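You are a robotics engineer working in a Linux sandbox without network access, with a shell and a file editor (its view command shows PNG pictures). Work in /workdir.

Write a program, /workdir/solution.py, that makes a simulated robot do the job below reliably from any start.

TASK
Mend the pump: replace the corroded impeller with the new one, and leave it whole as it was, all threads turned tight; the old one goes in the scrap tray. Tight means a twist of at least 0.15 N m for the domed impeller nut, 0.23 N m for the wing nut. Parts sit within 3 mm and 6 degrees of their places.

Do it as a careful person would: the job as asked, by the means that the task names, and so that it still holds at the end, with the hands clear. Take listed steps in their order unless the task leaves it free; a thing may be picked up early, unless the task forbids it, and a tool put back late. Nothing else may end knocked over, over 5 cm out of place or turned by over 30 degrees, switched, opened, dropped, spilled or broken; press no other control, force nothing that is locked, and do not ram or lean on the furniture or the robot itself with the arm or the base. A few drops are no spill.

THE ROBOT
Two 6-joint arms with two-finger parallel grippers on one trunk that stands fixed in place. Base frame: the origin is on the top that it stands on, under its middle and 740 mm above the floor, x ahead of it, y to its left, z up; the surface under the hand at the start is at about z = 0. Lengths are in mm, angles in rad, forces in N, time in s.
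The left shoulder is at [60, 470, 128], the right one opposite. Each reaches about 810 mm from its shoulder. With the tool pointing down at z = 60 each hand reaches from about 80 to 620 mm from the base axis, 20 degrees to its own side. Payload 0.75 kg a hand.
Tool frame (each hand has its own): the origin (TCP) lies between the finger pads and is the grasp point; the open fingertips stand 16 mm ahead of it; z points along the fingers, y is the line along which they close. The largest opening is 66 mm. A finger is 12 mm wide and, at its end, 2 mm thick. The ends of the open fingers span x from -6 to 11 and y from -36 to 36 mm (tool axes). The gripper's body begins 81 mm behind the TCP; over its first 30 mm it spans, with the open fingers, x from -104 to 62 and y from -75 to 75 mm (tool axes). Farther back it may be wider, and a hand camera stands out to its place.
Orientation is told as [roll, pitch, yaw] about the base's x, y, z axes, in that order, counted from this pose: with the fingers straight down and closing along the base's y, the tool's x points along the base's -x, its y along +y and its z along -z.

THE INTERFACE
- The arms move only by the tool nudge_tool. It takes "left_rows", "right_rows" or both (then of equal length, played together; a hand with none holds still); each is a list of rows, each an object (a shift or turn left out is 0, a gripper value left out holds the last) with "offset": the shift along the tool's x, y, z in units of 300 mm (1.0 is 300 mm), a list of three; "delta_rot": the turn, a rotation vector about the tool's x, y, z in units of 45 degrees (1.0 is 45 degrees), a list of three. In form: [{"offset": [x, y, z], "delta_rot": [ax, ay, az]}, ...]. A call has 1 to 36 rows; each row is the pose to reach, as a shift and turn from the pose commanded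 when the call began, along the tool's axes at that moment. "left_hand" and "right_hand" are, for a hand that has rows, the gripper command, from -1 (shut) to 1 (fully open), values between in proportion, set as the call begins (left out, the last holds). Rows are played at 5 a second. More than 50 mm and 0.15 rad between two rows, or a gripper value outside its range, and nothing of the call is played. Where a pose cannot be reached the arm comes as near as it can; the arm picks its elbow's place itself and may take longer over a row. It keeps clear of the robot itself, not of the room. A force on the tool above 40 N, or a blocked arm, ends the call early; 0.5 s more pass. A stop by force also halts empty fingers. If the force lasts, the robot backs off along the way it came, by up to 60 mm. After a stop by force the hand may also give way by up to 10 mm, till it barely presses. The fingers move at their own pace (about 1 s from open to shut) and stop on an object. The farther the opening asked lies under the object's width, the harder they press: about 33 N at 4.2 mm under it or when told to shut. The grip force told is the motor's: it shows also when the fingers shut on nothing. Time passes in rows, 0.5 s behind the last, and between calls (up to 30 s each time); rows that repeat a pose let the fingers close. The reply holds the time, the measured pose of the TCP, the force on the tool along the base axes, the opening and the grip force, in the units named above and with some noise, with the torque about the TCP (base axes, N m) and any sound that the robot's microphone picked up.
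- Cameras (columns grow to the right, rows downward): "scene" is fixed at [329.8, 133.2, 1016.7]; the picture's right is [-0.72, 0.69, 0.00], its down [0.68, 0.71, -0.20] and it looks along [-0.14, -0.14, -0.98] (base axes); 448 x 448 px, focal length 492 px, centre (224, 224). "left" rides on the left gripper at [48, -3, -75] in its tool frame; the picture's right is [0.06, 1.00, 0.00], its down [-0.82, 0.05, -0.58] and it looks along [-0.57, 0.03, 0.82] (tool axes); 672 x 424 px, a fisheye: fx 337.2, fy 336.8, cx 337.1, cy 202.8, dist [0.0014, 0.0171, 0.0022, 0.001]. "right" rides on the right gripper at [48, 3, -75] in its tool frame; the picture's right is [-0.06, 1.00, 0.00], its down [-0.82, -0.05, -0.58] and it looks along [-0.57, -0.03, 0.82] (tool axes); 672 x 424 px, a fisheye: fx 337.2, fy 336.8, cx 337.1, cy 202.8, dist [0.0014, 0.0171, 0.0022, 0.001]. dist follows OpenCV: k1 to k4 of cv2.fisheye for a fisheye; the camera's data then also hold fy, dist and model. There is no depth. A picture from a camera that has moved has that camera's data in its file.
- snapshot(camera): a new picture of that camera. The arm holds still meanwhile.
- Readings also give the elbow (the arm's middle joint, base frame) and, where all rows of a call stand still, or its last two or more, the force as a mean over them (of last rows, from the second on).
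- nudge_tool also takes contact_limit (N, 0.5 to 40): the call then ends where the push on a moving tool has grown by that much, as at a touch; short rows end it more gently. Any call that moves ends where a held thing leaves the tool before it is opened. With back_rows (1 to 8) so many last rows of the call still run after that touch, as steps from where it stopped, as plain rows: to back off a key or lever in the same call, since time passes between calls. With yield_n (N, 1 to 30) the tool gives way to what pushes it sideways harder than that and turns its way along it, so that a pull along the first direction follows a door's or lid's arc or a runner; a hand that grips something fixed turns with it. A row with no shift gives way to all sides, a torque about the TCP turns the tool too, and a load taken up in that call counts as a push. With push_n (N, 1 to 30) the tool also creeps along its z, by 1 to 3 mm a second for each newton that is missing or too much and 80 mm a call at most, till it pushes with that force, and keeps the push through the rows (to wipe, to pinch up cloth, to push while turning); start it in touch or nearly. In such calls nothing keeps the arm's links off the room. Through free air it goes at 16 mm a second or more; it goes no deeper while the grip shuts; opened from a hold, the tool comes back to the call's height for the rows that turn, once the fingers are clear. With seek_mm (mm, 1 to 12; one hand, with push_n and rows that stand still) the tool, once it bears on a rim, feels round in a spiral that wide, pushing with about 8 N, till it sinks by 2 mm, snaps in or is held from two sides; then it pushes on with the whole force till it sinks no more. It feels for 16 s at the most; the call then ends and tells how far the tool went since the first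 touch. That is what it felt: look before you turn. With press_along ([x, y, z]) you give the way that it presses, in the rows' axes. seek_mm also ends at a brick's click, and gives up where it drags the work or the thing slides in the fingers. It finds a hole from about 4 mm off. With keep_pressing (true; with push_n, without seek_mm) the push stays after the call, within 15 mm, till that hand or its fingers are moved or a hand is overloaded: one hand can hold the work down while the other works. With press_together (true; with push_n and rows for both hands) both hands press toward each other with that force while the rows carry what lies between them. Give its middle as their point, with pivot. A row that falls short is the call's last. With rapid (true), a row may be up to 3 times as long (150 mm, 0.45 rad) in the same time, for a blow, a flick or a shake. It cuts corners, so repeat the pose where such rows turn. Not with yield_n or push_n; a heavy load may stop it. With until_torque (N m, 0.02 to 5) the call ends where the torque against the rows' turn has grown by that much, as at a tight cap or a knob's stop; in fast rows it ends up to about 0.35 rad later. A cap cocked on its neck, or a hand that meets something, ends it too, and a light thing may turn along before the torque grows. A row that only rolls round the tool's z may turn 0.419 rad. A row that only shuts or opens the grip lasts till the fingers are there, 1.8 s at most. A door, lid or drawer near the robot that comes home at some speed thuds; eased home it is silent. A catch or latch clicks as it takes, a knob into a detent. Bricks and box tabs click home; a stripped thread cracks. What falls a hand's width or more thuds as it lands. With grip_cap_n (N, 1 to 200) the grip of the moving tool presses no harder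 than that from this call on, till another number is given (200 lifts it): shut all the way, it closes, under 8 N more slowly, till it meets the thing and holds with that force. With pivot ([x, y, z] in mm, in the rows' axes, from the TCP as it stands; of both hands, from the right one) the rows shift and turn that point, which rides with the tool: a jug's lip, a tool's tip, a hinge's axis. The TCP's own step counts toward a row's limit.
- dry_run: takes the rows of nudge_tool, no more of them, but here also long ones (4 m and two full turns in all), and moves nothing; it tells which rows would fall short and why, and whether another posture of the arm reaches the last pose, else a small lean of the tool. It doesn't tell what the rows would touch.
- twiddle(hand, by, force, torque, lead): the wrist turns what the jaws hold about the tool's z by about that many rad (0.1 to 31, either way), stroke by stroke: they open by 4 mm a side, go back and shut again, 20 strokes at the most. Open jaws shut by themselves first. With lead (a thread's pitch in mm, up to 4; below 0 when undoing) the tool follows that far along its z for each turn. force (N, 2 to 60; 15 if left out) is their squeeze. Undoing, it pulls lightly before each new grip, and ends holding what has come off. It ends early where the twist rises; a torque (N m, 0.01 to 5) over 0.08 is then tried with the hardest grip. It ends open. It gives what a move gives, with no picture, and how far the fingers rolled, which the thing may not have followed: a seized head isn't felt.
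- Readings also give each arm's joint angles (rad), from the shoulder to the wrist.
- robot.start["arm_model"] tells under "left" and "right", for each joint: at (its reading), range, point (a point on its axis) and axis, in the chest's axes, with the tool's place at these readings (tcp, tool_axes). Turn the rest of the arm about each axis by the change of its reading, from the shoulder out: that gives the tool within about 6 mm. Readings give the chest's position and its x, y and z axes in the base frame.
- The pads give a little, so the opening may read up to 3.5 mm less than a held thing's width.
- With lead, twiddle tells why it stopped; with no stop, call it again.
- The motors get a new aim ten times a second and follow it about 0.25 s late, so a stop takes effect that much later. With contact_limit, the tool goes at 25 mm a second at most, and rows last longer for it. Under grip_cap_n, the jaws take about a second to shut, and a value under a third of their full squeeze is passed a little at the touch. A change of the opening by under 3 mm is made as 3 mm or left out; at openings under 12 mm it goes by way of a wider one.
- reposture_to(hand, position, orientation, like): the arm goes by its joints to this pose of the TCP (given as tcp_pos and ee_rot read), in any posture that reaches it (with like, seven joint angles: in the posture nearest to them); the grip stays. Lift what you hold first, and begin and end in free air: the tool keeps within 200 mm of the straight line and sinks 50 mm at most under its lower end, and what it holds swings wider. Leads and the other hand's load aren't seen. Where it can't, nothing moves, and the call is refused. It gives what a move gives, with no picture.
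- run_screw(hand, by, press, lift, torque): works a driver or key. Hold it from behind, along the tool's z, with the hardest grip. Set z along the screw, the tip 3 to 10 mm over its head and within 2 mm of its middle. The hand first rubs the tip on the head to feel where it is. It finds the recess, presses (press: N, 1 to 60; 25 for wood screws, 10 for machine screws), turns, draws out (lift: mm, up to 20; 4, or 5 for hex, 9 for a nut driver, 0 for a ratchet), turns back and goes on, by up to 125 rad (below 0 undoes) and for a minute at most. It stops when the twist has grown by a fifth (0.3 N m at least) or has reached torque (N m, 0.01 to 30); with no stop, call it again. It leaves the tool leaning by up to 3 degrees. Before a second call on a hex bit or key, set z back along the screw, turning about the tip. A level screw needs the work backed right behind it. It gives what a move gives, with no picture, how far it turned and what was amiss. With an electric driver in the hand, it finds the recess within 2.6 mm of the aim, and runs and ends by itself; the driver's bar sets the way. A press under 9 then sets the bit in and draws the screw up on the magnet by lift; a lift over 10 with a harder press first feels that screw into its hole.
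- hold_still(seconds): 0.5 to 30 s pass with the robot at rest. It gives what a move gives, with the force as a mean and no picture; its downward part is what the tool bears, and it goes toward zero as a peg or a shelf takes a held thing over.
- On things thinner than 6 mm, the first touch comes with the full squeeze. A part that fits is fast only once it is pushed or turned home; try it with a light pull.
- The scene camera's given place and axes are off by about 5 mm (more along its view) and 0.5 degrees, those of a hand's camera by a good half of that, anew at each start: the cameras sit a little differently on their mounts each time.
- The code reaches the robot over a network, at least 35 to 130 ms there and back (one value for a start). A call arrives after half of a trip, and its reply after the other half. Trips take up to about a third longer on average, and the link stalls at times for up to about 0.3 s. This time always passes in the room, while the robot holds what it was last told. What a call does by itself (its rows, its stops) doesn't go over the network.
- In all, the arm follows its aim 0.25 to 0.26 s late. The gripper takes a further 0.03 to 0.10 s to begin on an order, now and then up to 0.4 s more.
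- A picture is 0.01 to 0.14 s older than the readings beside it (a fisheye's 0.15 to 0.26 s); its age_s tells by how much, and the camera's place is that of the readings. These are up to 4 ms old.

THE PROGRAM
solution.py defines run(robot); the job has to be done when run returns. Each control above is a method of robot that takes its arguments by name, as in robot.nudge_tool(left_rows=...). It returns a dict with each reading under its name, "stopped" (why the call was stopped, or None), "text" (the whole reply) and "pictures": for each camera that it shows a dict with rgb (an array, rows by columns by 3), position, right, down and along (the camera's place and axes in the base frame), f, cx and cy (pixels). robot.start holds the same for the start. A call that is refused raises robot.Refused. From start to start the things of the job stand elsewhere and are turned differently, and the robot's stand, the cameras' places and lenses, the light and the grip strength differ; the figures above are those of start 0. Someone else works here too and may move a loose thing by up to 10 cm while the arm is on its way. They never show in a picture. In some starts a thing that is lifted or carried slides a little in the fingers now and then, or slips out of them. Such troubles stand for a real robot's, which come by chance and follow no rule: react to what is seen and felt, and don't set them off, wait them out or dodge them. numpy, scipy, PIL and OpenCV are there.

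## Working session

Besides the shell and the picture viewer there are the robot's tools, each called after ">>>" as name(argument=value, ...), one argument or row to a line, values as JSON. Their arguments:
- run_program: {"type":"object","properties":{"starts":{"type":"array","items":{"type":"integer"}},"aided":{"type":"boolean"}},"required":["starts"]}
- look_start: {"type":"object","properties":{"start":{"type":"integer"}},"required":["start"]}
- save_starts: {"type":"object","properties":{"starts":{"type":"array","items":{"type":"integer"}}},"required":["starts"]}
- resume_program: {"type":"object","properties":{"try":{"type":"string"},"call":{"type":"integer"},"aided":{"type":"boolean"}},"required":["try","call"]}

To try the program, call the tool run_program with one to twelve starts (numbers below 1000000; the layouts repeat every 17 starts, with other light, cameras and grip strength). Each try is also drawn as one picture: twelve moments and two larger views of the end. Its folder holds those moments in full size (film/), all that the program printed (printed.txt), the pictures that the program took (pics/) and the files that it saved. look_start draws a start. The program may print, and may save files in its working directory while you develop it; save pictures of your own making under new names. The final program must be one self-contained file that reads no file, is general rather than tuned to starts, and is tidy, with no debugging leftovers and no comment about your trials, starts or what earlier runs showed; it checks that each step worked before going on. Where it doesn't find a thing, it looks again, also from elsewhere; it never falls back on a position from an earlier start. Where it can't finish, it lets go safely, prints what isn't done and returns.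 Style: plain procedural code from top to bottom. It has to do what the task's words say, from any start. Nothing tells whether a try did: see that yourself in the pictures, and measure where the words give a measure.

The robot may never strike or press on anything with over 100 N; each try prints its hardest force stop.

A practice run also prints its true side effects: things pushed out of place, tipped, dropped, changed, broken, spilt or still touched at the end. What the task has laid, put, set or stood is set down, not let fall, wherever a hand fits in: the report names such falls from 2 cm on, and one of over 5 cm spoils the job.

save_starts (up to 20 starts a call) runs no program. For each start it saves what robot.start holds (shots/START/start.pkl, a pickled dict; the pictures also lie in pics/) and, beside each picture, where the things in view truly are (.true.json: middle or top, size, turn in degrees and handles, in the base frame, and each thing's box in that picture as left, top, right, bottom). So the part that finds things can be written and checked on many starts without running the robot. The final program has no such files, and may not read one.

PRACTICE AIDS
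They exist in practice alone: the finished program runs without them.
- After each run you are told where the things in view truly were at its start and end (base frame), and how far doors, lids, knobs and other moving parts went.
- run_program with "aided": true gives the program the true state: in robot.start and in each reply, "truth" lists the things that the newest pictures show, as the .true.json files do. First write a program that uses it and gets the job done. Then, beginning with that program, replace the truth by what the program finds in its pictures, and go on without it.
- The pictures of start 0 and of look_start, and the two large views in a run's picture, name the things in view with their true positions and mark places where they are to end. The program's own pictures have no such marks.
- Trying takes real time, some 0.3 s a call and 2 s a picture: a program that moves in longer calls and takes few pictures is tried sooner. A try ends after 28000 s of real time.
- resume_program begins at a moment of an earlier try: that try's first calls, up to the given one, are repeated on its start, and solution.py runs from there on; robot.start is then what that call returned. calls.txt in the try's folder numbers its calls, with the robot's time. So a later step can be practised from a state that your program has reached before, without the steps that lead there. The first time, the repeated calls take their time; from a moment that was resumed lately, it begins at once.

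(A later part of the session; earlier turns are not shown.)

```bash
cd /workdir; ls dev; wc -l dev/core.py dev/main.py dev/dbg.py
```

```text
ba.py
ba1.py
ba2.py
ba3.py
ba4.py
ba5.py
base.py
build.sh
core.py
core_025.py
core_ctx3.py
dbg.py
dbg_ctx3.py
e1.py
e2.py
e3.py
e4.py
fing.py
fing2.py
fit1.py
fit2.py
fit3.py
lg.sh
main.py
main_025.py
mont.py
o2.py
off.py
prog.py
s1.py
s2.py
s3.py
s4.py
s5.py
s6.py
vf.py
vis.py
x1.py
x10.py
x11.py
x12.py
x13.py
x14.py
x15.py
x2.py
x3.py
x4.py
x5.py
x6.py
x7.py
x8.py
x9.py
xlib.py
  649 dev/core.py
  943 dev/main.py
   95 dev/dbg.py
 1687 total
```

```bash
cd /workdir; sed -n 1,420p dev/core.py
```

```text
"""Mend the pump: swap the corroded impeller for the new one and close the pump again."""
from types import SimpleNamespace

import cv2
import numpy as np
from numpy.linalg import inv, norm
from scipy.spatial import ConvexHull, cKDTree
from scipy.spatial.transform import Rotation

PI = np.pi
HANDS = ('left', 'right')
DOWN = np.diag([-1.0, 1.0, -1.0])
O = (0, 0)
JOINTS = [0, 1, 3, 4, 5, 6]
FRICTION = np.array([4.2, 8.0, 8.0, 3.0, 2.5, 4.0]) * 1e-3
S = SimpleNamespace()


class Failed(Exception):
    """A step that could not be done."""


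class Mishap(Exception):
    """Something went wrong that another try may mend."""


# ---------------------------------------------------------------- poses

def rot(v):
    return cv2.Rodrigues(np.array(v, float))[0]


def rotvec(R):
    return Rotation.from_matrix(R).as_rotvec()


def frame(p=(0, 0, 0), R=np.eye(3)):
    T = np.eye(4)
    T[:3, :3], T[:3, 3] = R, p
    return T


def upright(p, yaw=0.0):
    return frame(p, rot([0, 0, yaw]))


def downward(p, yaw=0.0):
    return frame(p, rot([0, 0, yaw]) @ DOWN)


def apply(T, P):
    return np.asarray(P, float) @ T[:3, :3].T + T[:3, 3]


def squared(M):
    u, _, v = np.linalg.svd(M)
    return u @ v


def twist(x, c=np.zeros(3)):
    """Shift x[:3] and turn x[3:] about the point c."""
    R = rot(x[3:])
    return frame(c - R @ c + x[:3], R)


def untwist(T, c=np.zeros(3)):
    return np.r_[apply(T, c) - c, rotvec(T[:3, :3])]


def gap(T, goal):
    """The shift and turn from T to the goal, in the base's axes."""
    return np.r_[goal[:3, 3] - T[:3, 3], rotvec(goal[:3, :3] @ T[:3, :3].T)]


def wrap(a, period=2 * PI):
    return (a + period / 2) % period - period / 2


def heading(T):
    """Yaw of a frame, upright or downward, taken from its y axis."""
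    return np.arctan2(-T[0, 1], T[1, 1])


def lean(T):
    return np.arccos(np.clip(T[2, 2], -1, 1))


def raised(T, dz):
    return frame([0, 0, dz]) @ T


def at_height(T, z):
    return raised(T, z - T[2, 3])


def swung(T, yaw):
    """The pose turned about the vertical through its origin."""
    return frame(T[:3, 3], rot([0, 0, yaw]) @ T[:3, :3])


# ---------------------------------------------------------------- shapes
# An outline is an array of points with their tangents; a solid is a set of bounding planes.

def arc(c, r, z, n, a0=0.0, a1=2 * PI):
    a = a0 + (a1 - a0) * (np.arange(n) + 0.5) / n
    return np.c_[c[0] + r * np.cos(a), c[1] + r * np.sin(a), np.full(n, z), -np.sin(a), np.cos(a), np.zeros(n)]


def line(a, b, n):
    a, b = np.array(a, float), np.array(b, float)
    return np.c_[a + np.outer((np.arange(n) + 0.5) / n, b - a), np.tile((b - a) / norm(b - a), (n, 1))]


def chain(points, n):
    return np.vstack([line(a, b, n) for a, b in zip(points, points[1:])])


def loop(xy, z, n):
    return np.vstack([line([*xy[i - 1], z], [*xy[i], z], n) for i in range(len(xy))])


def corners(x0, x1, y0, y1):
    return np.array([[x0, y0], [x1, y0], [x1, y1], [x0, y1]], float)


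def lozenge(z, big=43.2, small=11.2):
    b = np.arccos((big - small) / STUD)
    c, s = np.cos(b), np.sin(b)
    half = np.vstack([arc((STUD, 0), small, z, 10, -b, b), line([STUD + small * c, small * s, z], [big * c, big * s, z], 20),
                      arc((0, 0), big, z, 22, b, PI - b), line([-big * c, big * s, z], [-STUD - small * c, small * s, z], 20)])
    return np.vstack([half, half * [-1, -1, 1, -1, -1, 1]])


def solid(P, grow=-0.5):
    planes = np.unique(np.round(ConvexHull(np.array(P, float)).equations, 4), axis=0)
    planes[:, 3] -= grow
    return planes


def prism(xy, z0, z1, grow=-0.5):
    return solid([[p[0], p[1], z] for p in xy for z in (z0, z1)], grow)


def drum(c, r, z0, z1, grow=-0.5):
    return prism(arc(c, r, 0, 20), z0, z1, grow)


def moved_edges(T, M):
    return np.c_[apply(T, M[:, :3]), M[:, 3:] @ T[:3, :3].T]


def repeated(M, n):
    """An outline n times round the z axis."""
    return np.vstack([moved_edges(upright([0, 0, 0], 2 * PI * k / n), M) for k in range(n)])


def moved_solids(T, solids):
    back = inv(T)
    return [planes @ back for planes in solids]


def hidden(P, eye, solids):
    """Which of the points P a solid hides from the eye."""
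    out = np.zeros(len(P), bool)
    for planes in solids:
        a, b = P @ planes[:, :3].T + planes[:, 3], eye @ planes[:, :3].T + planes[:, 3]
        t = a / np.where(a == b, 1e-9, a - b)
        enter = np.where((a > 0) & (b <= 0), t, 0).max(1)
        leave = np.where((a <= 0) & (b > 0), t, 1).min(1)
        out |= (enter < leave) & ~((a > 0) & (b > 0)).any(1)
    return out


def shape(edges, solids=(), posts=(), middle=(0, 0, 0)):
    """A thing's edges, what of it blocks the view, and its round posts (x, y, radius, foot, top)."""
    return SimpleNamespace(edges=np.vstack(edges), solids=list(solids), posts=list(posts), middle=np.array(middle, float))


def joined(*placed):
    """Several shapes, each with its pose, as one."""
    return shape([moved_edges(T, s.edges) for s, T in placed],
                 [p for s, T in placed for p in moved_solids(T, s.solids)],
                 [(*apply(T, [x, y, 0])[:2], r, z0 + T[2, 3], z1 + T[2, 3]) for s, T in placed for x, y, r, z0, z1 in s.posts],
                 apply(placed[0][1], placed[0][0].middle))


def finger_edges(width):
    out = []
    for s in (-1, 1):
        y = s * width / 2
        out += [line([8.3, y, 16.3], [-1.25, y, 16.3], 14)[1:-1], line([-1.25, y, 16.3], [-19.67, y + s * 5.12, -35], 30),
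                line([8.5, y + s * 2.03, 16.3], [15.77, y + s * 17.99, -20], 24)]
    return shape(out)


def finger_solids(width, grow=1.0):
    front = [(8.5, 0, 16.3), (-1.3, 0, 16.3), (8.5, 2, 16.3), (-1.3, 2, 16.3), (-24, 6, -47), (-24, 29, -47), (21, 29, -47), (21, 6, -47)]
    root = [(x, d, z) for x, z in ((-24, -47), (21, -47), (30, -55), (30, -81), (-24, -81)) for d in (6, 33)]
    return [solid([(x, s * (width / 2 + d), z) for x, d, z in part], grow) for s in (-1, 1) for part in (front, root)]


# ---------------------------------------------------------------- pictures

def project(pic, P):
    """Pixels of points given in the camera's axes."""
    P = np.atleast_2d(P)
    if pic.dist is None:
        return P[:, :2] / np.maximum(P[:, 2:], 1e-3) * pic.f + pic.centre
    r = np.hypot(P[:, 0], P[:, 1]) + 1e-9
    a = np.arctan2(r, P[:, 2])
    return P[:, :2] * (a * np.polyval(pic.dist, a * a) / r)[:, None] * pic.f + pic.centre


def sight(pic, uv):
    """Unit rays of pixels, in the camera's axes."""
    m = (np.atleast_2d(uv) - pic.centre) / pic.f
    if pic.dist is None:
        return np.c_[m, np.ones(len(m))] / np.sqrt(1 + (m * m).sum(1))[:, None]
    a = r = norm(m, axis=1) + 1e-9
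    for _ in range(8):
        a = r / np.polyval(pic.dist, a * a)
    return np.c_[m * (np.sin(a) / r)[:, None], np.cos(a)]


def on_level(pic, uv, z):
    """Where the rays of pixels meet the height z."""
    d = sight(pic, uv) @ pic.pose[:3, :3].T
    return pic.pose[:3, 3] + d * ((z - pic.pose[2, 3]) / np.minimum(d[:, 2], -1e-3))[:, None]


def in_picture(pic, uv, margin=3):
    return ((uv > margin) & (uv < np.array(pic.rgb.shape[1::-1]) - 1 - margin)).all(1)


def picture(raw, hand=None):
    pic = SimpleNamespace(rgb=np.asarray(raw['rgb']), hand=hand, centre=np.array([raw['cx'], raw['cy']]),
                          blocks=[], grain=None, tints=None)
    pic.f = np.array([raw['f'], raw.get('fy', raw['f'])])
    pic.dist = np.r_[np.array(raw['dist'])[::-1], 1.0] if 'dist' in raw else None
    pic.pose = pic.told = frame(raw['position'], squared(np.array([raw['right'], raw['down'], raw['along']]).T))
    pic.tones = cv2.GaussianBlur(16 * np.sqrt(pic.rgb.astype(np.float32) + 4), (0, 0), 0.7)
    if hand:
        pic.q, pic.width = S.arms[hand].q, S.now[hand + '_width']
        place_camera(pic)
    return pic


def place_camera(pic):
    """Give a hand's picture its camera pose by the present calibration."""
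    pic.pose = camera_pose(pic, S.x)
    pic.mount = mount(pic.hand, S.x)
    pic.tool = pic.pose @ inv(pic.mount)
    pic.blocks = moved_solids(inv(pic.mount), finger_solids(pic.width))


def snapshot(camera):
    raw = S.robot.snapshot(camera=camera)['pictures'][camera]
    return picture(raw, camera if camera in HANDS else None)


def outline(eye, thing):
    """A thing's edges, with the flanks of its round posts as the eye sees them."""
    parts = [thing.edges]
    for x, y, r, z0, z1 in thing.posts:
        d = eye[:2] - [x, y]
        if norm(d) > 1.3 * r:
            for a in np.arctan2(d[1], d[0]) + np.array([-1, 1]) * np.arccos(r / norm(d)):
                p = [x + r * np.cos(a), y + r * np.sin(a)]
                parts.append(line([*p, z0], [*p, z1], 8))
    return np.vstack(parts)


def in_view(pic, T, thing):
    """The outline of a thing at T (in the camera's axes) that this picture can show."""
    eye = inv(T)[:3, 3]
    M = outline(eye, thing)
    uv, _, stretch = drawn(pic, T, M)
    M = M[in_picture(pic, uv) & (stretch * norm(M[:, :3] - eye, axis=1) > 0.25 * pic.f[0])]
    return M[~hidden(M[:, :3], eye, thing.solids + moved_solids(inv(T), pic.blocks))]


def drawn(pic, T, M):
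    """Pixels, normals and pixels per millimetre of an outline."""
    P = apply(T, M[:, :3])
    uv = project(pic, P)
    t = (project(pic, P + 0.1 * M[:, 3:] @ T[:3, :3].T) - uv) * 10
    stretch = norm(t, axis=1) + 1e-9
    return uv, np.c_[-t[:, 1], t[:, 0]] / stretch[:, None], stretch


def nearest_edges(pic, uv, n, sigma):
    """Distance along each normal to the likeliest edge, and a weight for it."""
    reach = int(2.5 * sigma + 2)
    s = np.arange(-reach, reach + 0.1, 0.5)
    cut = 0
    for side in (-1.5, 0, 1.5):
        q = (uv[:, None] + s[None, :, None] * n[:, None] + side * (n[:, ::-1] * [1, -1])[:, None]).astype(np.float32)
        cut = cut + cv2.remap(pic.tones, q[..., 0], q[..., 1], cv2.INTER_LINEAR, borderMode=cv2.BORDER_REPLICATE) / 3
    s, m = s[2:-2], norm(cut[:, 4:] - cut[:, :-4], axis=2) / 2
    mid = m[:, 1:-1]
    merit = np.where((mid >= m[:, :-2]) & (mid > m[:, 2:]) & (mid > 2.5), np.sqrt(mid) * np.exp(-0.5 * (s[1:-1] / sigma) ** 2), 0)
    i, j = np.arange(len(uv)), merit.argmax(1) + 1
    a, b, c = m[i, j - 1], m[i, j], m[i, j + 1]
    weight = np.where(merit.max(1) > 0, np.minimum(b / 12, 1), 0)
    return np.where(weight > 0, s[j] + 0.25 * (a - c) / np.minimum(a - 2 * b + c, -1e-6), 0), weight


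def refine(pic, T, thing, spread, sigmas=(3, 2, 1.5, 1, 1, 1), about=None):
    """Fit the pose T (in the camera's axes) of a thing to the picture's edges; spread is its doubt about the pose `about`."""
    c = thing.middle
    prior = inv(np.diag(np.square(spread)) if np.ndim(spread) == 1 else spread)
    back = inv(T if about is None else about)
    steps = np.diag([1e-2] * 3 + [1e-4] * 3)
    for sigma in sigmas:
        M = in_view(pic, T, thing)
        if len(M) < 12:
            return SimpleNamespace(T=T, score=0.0, count=0, merit=0.0)
        uv, n, _ = drawn(pic, T, M)
        off, weight = nearest_edges(pic, uv, n, sigma)
        J = np.array([((project(pic, apply(T @ twist(e, c), M[:, :3])) - uv) * n).sum(1) / e.sum() for e in steps]).T
        x0, x = untwist(back @ T, c), np.zeros(6)
        for _ in range(5):
            w = 0.5 * weight / (1 + ((off - J @ x) / (0.5 * sigma)) ** 2) / sigma ** 2
            info = J.T @ (J * w[:, None])
            x = np.linalg.solve(info + prior, J.T @ (w * off) - prior @ x0)
        T = T @ twist(x, c)
    score = np.mean(np.sqrt(weight) * np.exp(-0.5 * ((off - J @ x) / 0.7) ** 2))
    return SimpleNamespace(T=T, score=score, count=len(M), merit=(score - 0.25) * len(M), info=info, edges=M)


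def best_shifts(pic, T, thing, reach, keep=1):
    """Slide a thing's outline over the picture: the best matches, each as (merit, pose)."""
    if pic.grain is None:
        gx, gy = (cv2.Sobel(pic.tones, cv2.CV_32F, *d) / 8 for d in ((1, 0), (0, 1)))
        a, b, c = (gx * gx).sum(2), (gx * gy).sum(2), (gy * gy).sum(2)
        pic.grain = cv2.GaussianBlur(np.dstack([a - c, 2 * b]) / (a + c + 30)[..., None], (0, 0), 1.2)
    M = in_view(pic, T, thing)
    if len(M) < 12:
        return []
    uv, n, _ = drawn(pic, T, M[::1 + len(M) // 200])
    grain = cv2.copyMakeBorder(pic.grain, reach, reach, reach, reach, cv2.BORDER_CONSTANT)
    size = 2 * reach + 1
    merit = np.zeros((size, size), np.float32)
    for (u, v), (a, b) in zip(np.round(uv).astype(int), n):
        merit += grain[v:v + size, u:u + size] @ np.float32([a * a - b * b, 2 * a * b]) / len(uv)
    out, middle = [], apply(T, thing.middle)
    for _ in range(keep):
        v, u = np.unravel_index(merit.argmax(), merit.shape)
        ray = sight(pic, project(pic, middle) + [u - reach, v - reach])[0]
        out.append((merit[v, u] * np.sqrt(len(M)), frame(ray * norm(middle) - middle) @ T))
        merit[max(v - 4, 0):v + 5, max(u - 4, 0):u + 5] = -1
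    return out


def search(pic, guesses, thing, reach, spread, tries=4):
    """The best fit of a thing near any of the guessed poses (in the camera's axes)."""
    found = sorted((m for T in guesses for m in best_shifts(pic, T, thing, reach, 2)), key=lambda m: -m[0])
    fits = [refine(pic, T, thing, spread, (4, 3, 2, 1.5, 1, 1, 1)) for _, T in found[:tries]]
    return max(fits, key=lambda f: f.merit, default=SimpleNamespace(T=guesses[0], score=0.0, count=0, merit=0.0))


# ---------------------------------------------------------------- the arms
# S.x holds, for each arm, six joint offsets, two sags and six errors of the camera's mount; then the pump's x, y and yaw.

def forward(hand, q):
    """The tool's pose at these joint angles, and its Jacobian."""
    arm = S.arms[hand]
    T, axes = S.chest, []
    for axis, point, turn in zip(arm.axes, arm.points, q - arm.at):
        axes.append((T[:3, :3] @ axis, apply(T, point)))
        T = T @ twist(np.r_[0, 0, 0, axis * turn], point)
    T = T @ arm.tool
    a, p = np.array(axes).transpose(1, 0, 2)
    return T, np.hstack([np.cross(a, T[:3, 3] - p), a]).T


def read_joints(hand):
    """Joint angles from the pose reading, which is finer than the joints' own."""
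    goal = read_pose(hand)
    q = np.array(S.now[hand + '_joint angles'])[JOINTS]
    weights = np.array([1, 1, 1, 100, 100, 100])
    for _ in range(3):
        T, J = forward(hand, q)
        J = J * weights[:, None]
        q = q + np.linalg.solve(J.T @ J + 100 * np.eye(6), J.T @ (gap(T, goal) * weights))
    return q


def read_pose(hand):
    return frame(S.now[hand + '_tcp_pos'], Rotation.from_euler('xyz', S.now[hand + '_ee_rot']).as_matrix() @ DOWN)


def true_pose(hand, q, x):
    """The tool's pose and Jacobian at these readings, with the joints' offsets and sag."""
    own = x[14 * HANDS.index(hand):]
    q = q + own[:6]
    lever = forward(hand, q)[1][2, 1:3] / 400
    return forward(hand, q + np.r_[0, own[6:8] * lever, 0, 0, 0])


def mount(hand, x):
    return twist(x[14 * HANDS.index(hand) + 8:][:6], S.arms[hand].mount[:3, 3]) @ S.arms[hand].mount


def camera_pose(pic, x):
    read = pic.told @ inv(S.arms[pic.hand].mount)
    return true_pose(pic.hand, pic.q, x)[0] @ inv(forward(pic.hand, pic.q)[0]) @ read @ mount(pic.hand, x)


def tool(hand):
    return true_pose(hand, S.arms[hand].q, S.x)[0]


def pump_pose(x=None):
    x = S.x if x is None else x
    return upright([x[28], x[29], 0], x[30])


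def foresee(expect, c):
    """How the pose expect(x) changes with the calibration, as twists about c."""
```

```bash
cd /workdir; sed -n 420,649p dev/core.py
```

```text
    """How the pose expect(x) changes with the calibration, as twists about c."""
    T = expect(S.x)
    back = inv(T)
    steps = np.diag(np.where(np.diag(S.P) > 0.1, 1e-2, 1e-4))
    return T, np.array([untwist(back @ expect(S.x + e), c) / e.sum() for e in steps]).T


def learn(expect, fit, c, slack):
    """Take a fitted pose into the calibration (an iterated Kalman step)."""
    noise = inv(fit.info + np.diag([1e-3] * 3 + [1.0] * 3)) + np.diag(np.square(slack))
    before = S.x
    for _ in range(2):
        T, H = foresee(expect, c)
        gain = S.P @ H.T @ inv(H @ S.P @ H.T + noise)
        S.x = before + gain @ (untwist(inv(T) @ fit.T, c) + H @ (S.x - before))
    S.P = S.P - gain @ H @ S.P


def solve_arm(hand, goal, q):
    """The readings at which the tool truly stands at the goal, going on from q; None if out of reach."""
    for _ in range(25):
        T, J = true_pose(hand, q, S.x)
        miss = gap(T, goal)
        if norm(miss[:3]) < 0.02 and norm(miss[3:]) < 1e-4:
            limits = S.arms[hand].limits
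            return q if ((q > limits[:, 0] + 0.04) & (q < limits[:, 1] - 0.04)).all() and q[2] > 0.2 else None
        step = np.linalg.lstsq(J, miss, rcond=None)[0]
        q = q + step * min(1, 0.4 / np.abs(step).max())
    return None


def call(control, **arguments):
    reply = getattr(S.robot, control)(**arguments)
    S.now.update(reply)
    for hand in HANDS:
        S.arms[hand].q = read_joints(hand)
    return reply


def as_row(T):
    return {'offset': (T[:3, 3] / 300).tolist(), 'delta_rot': (rotvec(T[:3, :3]) / (PI / 4)).tolist()}


def nudge(hand, rows, opening=None, **options):
    if opening is not None:
        options[hand + '_hand'] = float(np.clip(opening / 33 - 1, -1, 1))
    reply = call('nudge_tool', **{hand + '_rows': rows}, **options)
    if reply['stopped']:
        lose_aim(hand)
    part = load(hand)
    if part and reply[hand + '_width'] < 10:
        part.T, part.hand, part.lost = where(part), None, True
        raise Mishap(f'the {part.name} slipped out of the fingers')
    if reply['stopped']:
        raise Mishap(reply['stopped'])
    return reply


def send(hand, aims, **options):
    """Command these joint angles in turn, with rows put in where a step would be too long."""
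    arm = S.arms[hand]
    steps = [arm.aim]
    for aim in aims:
        step = gap(forward(hand, steps[-1])[0], forward(hand, aim)[0])
        steps += list(np.linspace(steps[-1], aim, int(max(norm(step[:3]) / 45, norm(step[3:]) / 0.14)) + 2)[1:])
    for i in range(1, len(steps), 36):
        back = inv(forward(hand, arm.aim)[0])
        reply = nudge(hand, [as_row(back @ forward(hand, aim)[0]) for aim in steps[i:i + 36]], **options)
        arm.aim = steps[i:i + 36][-1]
    return reply


def play(hand, path, free=True, **options):
    """Lead the joints through a path, each commanded ahead by its droop and friction, and learn these from where they end."""
    arm = S.arms[hand]
    start, last, aims, side = arm.q, arm.q, [arm.aim], np.zeros(6)
    for point in path:
        going = np.abs(point - last) > 0.0007
        side, last = np.where(going, np.sign(point - last), side), np.where(going, point, last)
        aims.append(np.where(going, point + arm.lead[:, 0] + side * arm.lead[:, 1], aims[-1]))
    reply = send(hand, aims[1:], **options)
    arm.doubt[:, 0, 0] += 3e-4 ** 2 + (0.008 * np.abs(arm.q - start)[:5].max()) ** 2
    for j in np.flatnonzero(side) if free else []:
        H = np.array([1, side[j]])
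        gain = arm.doubt[j] @ H / (H @ arm.doubt[j] @ H + 1.3e-3 ** 2)
        arm.lead[j] += gain * (arm.aim[j] - arm.q[j] - H @ arm.lead[j])
        arm.doubt[j] -= np.outer(gain, H @ arm.doubt[j])
    arm.lead[:, 1] = np.clip(arm.lead[:, 1], 0.3 * FRICTION, 1.8 * FRICTION)
    return reply


def relax(hand, rows=1, **options):
    """Command the pose that the hand has, so that it presses on nothing."""
    arm = S.arms[hand]
    return send(hand, [arm.q + arm.lead[:, 0]] * rows, **options)


def lose_aim(hand):
    """After a stop the commanded pose is known only roughly."""
    arm = S.arms[hand]
    arm.aim = arm.q + arm.lead[:, 0]
    arm.doubt[:, 0, 0] += 0.01 ** 2


def route(hand, goal, step, start=None, q=None):
    """Joint angles along the straight way to the goal, rolling whichever way the wrist allows; None if there is none."""
    start = tool(hand) if start is None else start
    q = S.arms[hand].q if q is None else q
    D = start[:3, :3].T @ goal[:3, :3]
    roll = np.arctan2(D[1, 0] - D[0, 1], D[0, 0] + D[1, 1])
    tip = rotvec(D @ rot([0, 0, -roll]))
    shift = goal[:3, 3] - start[:3, 3]
    for roll in (roll, roll - np.copysign(2 * PI, roll)):
        n = int(max(norm(shift) / step, np.hypot(norm(tip), roll) / 0.11)) + 1
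        path = [q]
        for s in np.arange(1, n + 1) / n:
            between = frame(start[:3, 3] + s * shift, start[:3, :3] @ rot(s * tip) @ rot([0, 0, s * roll]))
            path.append(solve_arm(hand, between, path[-1]))
            if path[-1] is None:
                break
        else:
            return path[1:]
    return None


def move(hand, goal, step=30.0, **options):
    """Go straight to the goal."""
    path = route(hand, goal, step)
    if path is None:
        raise Mishap(f'the {hand} arm cannot reach {goal[:3, 3].round()}')
    return play(hand, path + path[-1:] * (2 if len(path) > 1 else 1), **options)


def trim(hand, goal, deep, point=(0, 0, 15)):
    """Correct until a point of the tool is over its goal, and within `deep` of its height. The fine part falls to few joints, as each one sticks."""
    arm = S.arms[hand]
    for _ in range(4):
        T, J = true_pose(hand, arm.q, S.x)
        miss = apply(goal, point) - apply(T, point)
        if norm(miss[:2]) > 3.5 or abs(miss[2]) > 5 or norm(gap(T, goal)[3:]) > 0.03:
            move(hand, goal, 8)
        elif norm(miss[:2]) > 0.6 or abs(miss[2]) > deep:
            joints = [3, 4, 1][:2 + int(abs(miss[2]) > deep)]
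            swing = (J[:3] + np.cross(J[3:].T, T[:3, :3] @ point).T)[:len(joints), joints]
            step = np.zeros(6)
            step[joints] = np.linalg.solve(swing.T @ swing + 100 * np.eye(len(joints)), swing.T @ miss[:len(joints)])
            play(hand, [arm.q + step] * 2)
        else:
            return


def spin(hand):
    """Which way the last joint turns when the tool rolls forward."""
    T, J = forward(hand, S.arms[hand].q)
    return np.sign(J[3:, 5] @ T[:3, 2])


def roll(hand, angle, pitch=0.0, step=0.39, wait=0, about=0.0, **options):
    """Roll the tool about a line `about` mm along its x, following a thread of this pitch; a positive angle screws in."""
    arm = S.arms[hand]
    n = int(abs(angle) / step) + 1
    turned = lambda a: twist(np.array([0, 0, a * pitch / (2 * PI), 0, 0, a]), np.array([about, 0, 0]))
    rows = [{'offset': (turned(a)[:3, 3] / 300).tolist(), 'delta_rot': [0, 0, a * 4 / PI]} for a in np.arange(1, n + 1) * angle / n]
    reply = nudge(hand, [{}] * wait + rows, **options)
    goal = forward(hand, arm.aim)[0] @ turned(angle)
    arm.aim = arm.aim + [0, 0, 0, 0, 0, spin(hand) * angle]
    for _ in range(2):
        T, J = forward(hand, arm.aim)
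        arm.aim = arm.aim + np.linalg.solve(J, gap(T, goal))
    return reply


def wake(robot):
    S.robot, S.now, S.arms = robot, dict(robot.start), {}
    S.chest = frame(np.round(S.now['chest position']), squared(np.array(S.now['chest axes']).T))
    for hand in HANDS:
        model = S.now['arm_model'][hand]
        axes, points, at, limits = (np.array(model[k], float)[JOINTS] for k in ('axis', 'point', 'at', 'range'))
        S.arms[hand] = SimpleNamespace(axes=axes / norm(axes, axis=1)[:, None], points=points, at=at, limits=limits,
                                       q=at, aim=at, lead=np.c_[np.zeros(6), FRICTION],
                                       doubt=np.array([np.diag([0.01, 0.3 * f]) ** 2 for f in FRICTION]),
                                       tool=frame(model['tcp'], squared(np.array(model['tool_axes']).T)),
                                       mount=inv(read_pose(hand)) @ picture(S.now['pictures'][hand]).told)
        S.arms[hand].q = S.arms[hand].aim = read_joints(hand)
    S.x = np.zeros(31)
    S.P = np.diag(np.square(2 * [0.015, 0.015, 0.02, 0.04, 0.04, 0.05, 0.01, 0.01, 2.5, 2.5, 2.5, 0.005, 0.005, 0.005] + [30, 30, 0.2]))


def calibrate_mount(pic):
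    """Find how the camera sits on the hand from the outline of the open fingers."""
    fingers = finger_edges(pic.width)
    pic.blocks = []
    fit = search(pic, [frame([0, 0, dz]) @ inv(pic.mount) for dz in (-4, 0, 4)], fingers, 22, [3, 3, 3, 0.006, 0.006, 0.006])
    if fit.score > 0.6:
        learn(lambda x: inv(mount(pic.hand, x)), fit, fingers.middle, [0.1, 0.1, 0.1, 0.002, 0.002, 0.002])
    return fit.score > 0.6


# ---------------------------------------------------------------- the parts
# The pump's frame: origin on the bench under the shaft, x along the studs, y toward the outlet.

STUD = 58.0
BOLTS = [(a * 55, b * 50.2) for a in (-1, 1) for b in (-1, 1)]
MOTOR = shape([loop(corners(-66.5, 66.5, -61.7, 61.7), z, 24) for z in (0, 6)] + [lozenge(85)[::2]]
              + [loop(arc(c, 6.8, 0, 6, -PI / 6, 11 * PI / 6)[:, :2], 12.2, 2) for c in BOLTS],
              [prism(corners(-66.5, 66.5, -61.7, 61.7), -5, 6, -0.3), drum(O, 44, 6, 85), prism(lozenge(0)[::4], 85, 96),
               prism(corners(-19, 19, -61, -40), 28, 72)], middle=(0, 0, 125))
CASING = shape([lozenge(28.7), arc(O, 17.6, 56.5, 50), arc(O, 13.9, 56.5, 44), loop(corners(-3.1, 3.1, -43.6, -30), 29.8, 4)],
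               [prism(lozenge(0)[::4], 0, 6), prism(lozenge(0)[::4], 25.5, 28.7), drum(O, 42, 0, 28.7), drum(O, 17.6, 28, 56.5),
                prism(corners(-10, 10, 40, 66), 5, 25), drum((STUD, 0), 9, 0, 31), drum((-STUD, 0), 9, 0, 31)],
               [(0, 0, 17.6, 31, 55)], (0, 0, 40))
WING_HUB = shape([arc(O, 8.4, 10.0, 24)], [drum(O, 8.5, 0, 10), prism(corners(-17, 17, -2, 2), 4, 22)], middle=(0, 0, 10))
STUDS = [(STUD, 0), (-STUD, 0)]
FLANGE = shape([lozenge(96, 41.6, 10.8), arc(O, 41.3, 96, 80), arc(O, 35.45, 97.6, 80)] + [arc(c, 2.9, 138.1, 12) for c in STUDS],
               [drum(c, 4, 96, 137.3, -0.3) for c in STUDS], [(*c, 4, 98, 137) for c in STUDS])
SHAFT = shape([arc(O, 13.6, 107.2, 30), arc(O, 6.1, 125.7, 20), arc(O, 2.9, 137.5, 12)],
              [drum(O, 6.1, 96, 125.7, -0.3), drum(O, 4, 96, 136.7, -0.3)], [(0, 0, 6.1, 108, 124.7), (0, 0, 4, 127.7, 136.5)])
EAR = [(5.6, 10.0), (12.3, 21.9), (16.8, 20.7), (16.7, 12.3), (8.4, 0.9)]
WING_NUT = shape([arc(O, r, z, n) for r, n in ((8.4, 40), (4.2, 24)) for z in (0, 10)]
                 + [repeated(chain([(x, y, z) for x, z in EAR], 7), 2) for y in (-1.65, 1.65)]
                 + [repeated(line((x, -1.65, z), (x, 1.65, z), 3), 2) for x, z in EAR[1:4]],
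                 [drum(O, 8.4, 0, 10, -0.3)] + [solid([(s * x, y, z) for x, z in EAR for y in (-1.65, 1.65)], -0.3) for s in (-1, 1)],
                 [(0, 0, 8.4, 0, 10)], (0, 0, 10))
DOMED_NUT = shape([arc(O, 10.1, 0, 40), arc(O, 4.2, 0, 24), arc(O, 10.1, 12.8, 40), arc(O, 8.6, 16.6, 40)],
                  [drum(O, 10.1, 0, 12.8, -0.3), drum(O, 8.6, 12, 16.6, -0.3)], [(0, 0, 10.1, 0, 12.8)], (0, 0, 10))
VANE = np.array([(12.0, 0.25, 10.3), (16.55, 4.35, 10.3), (19.45, 11.85, 10.3), (18.05, 19.6, 10.3)])
KEYWAY = chain([(6, 3, 20.3), (8.4, 3, 20.3), (8.4, -3, 20.3), (6, -3, 20.3)], 4)
IMPELLER = shape([arc(O, 27.55, 3, 70), arc(O, 11.2, 20.3, 44), arc(O, 6.7, 20.3, 24, 0.46, 2 * PI - 0.46), KEYWAY]
                 + [repeated(chain(VANE, 4) + s * np.pad(np.cross(chain(VANE, 4)[:, 3:], [0, 0, 1.2]), ((0, 0), (0, 3))), 6) for s in (-1, 1)],
                 [drum(O, 11.2, 0, 20.3, -0.3), drum(O, 27.55, 0, 3, -0.3)], [(0, 0, 11.2, 10, 20)], (0, 0, 15))
```

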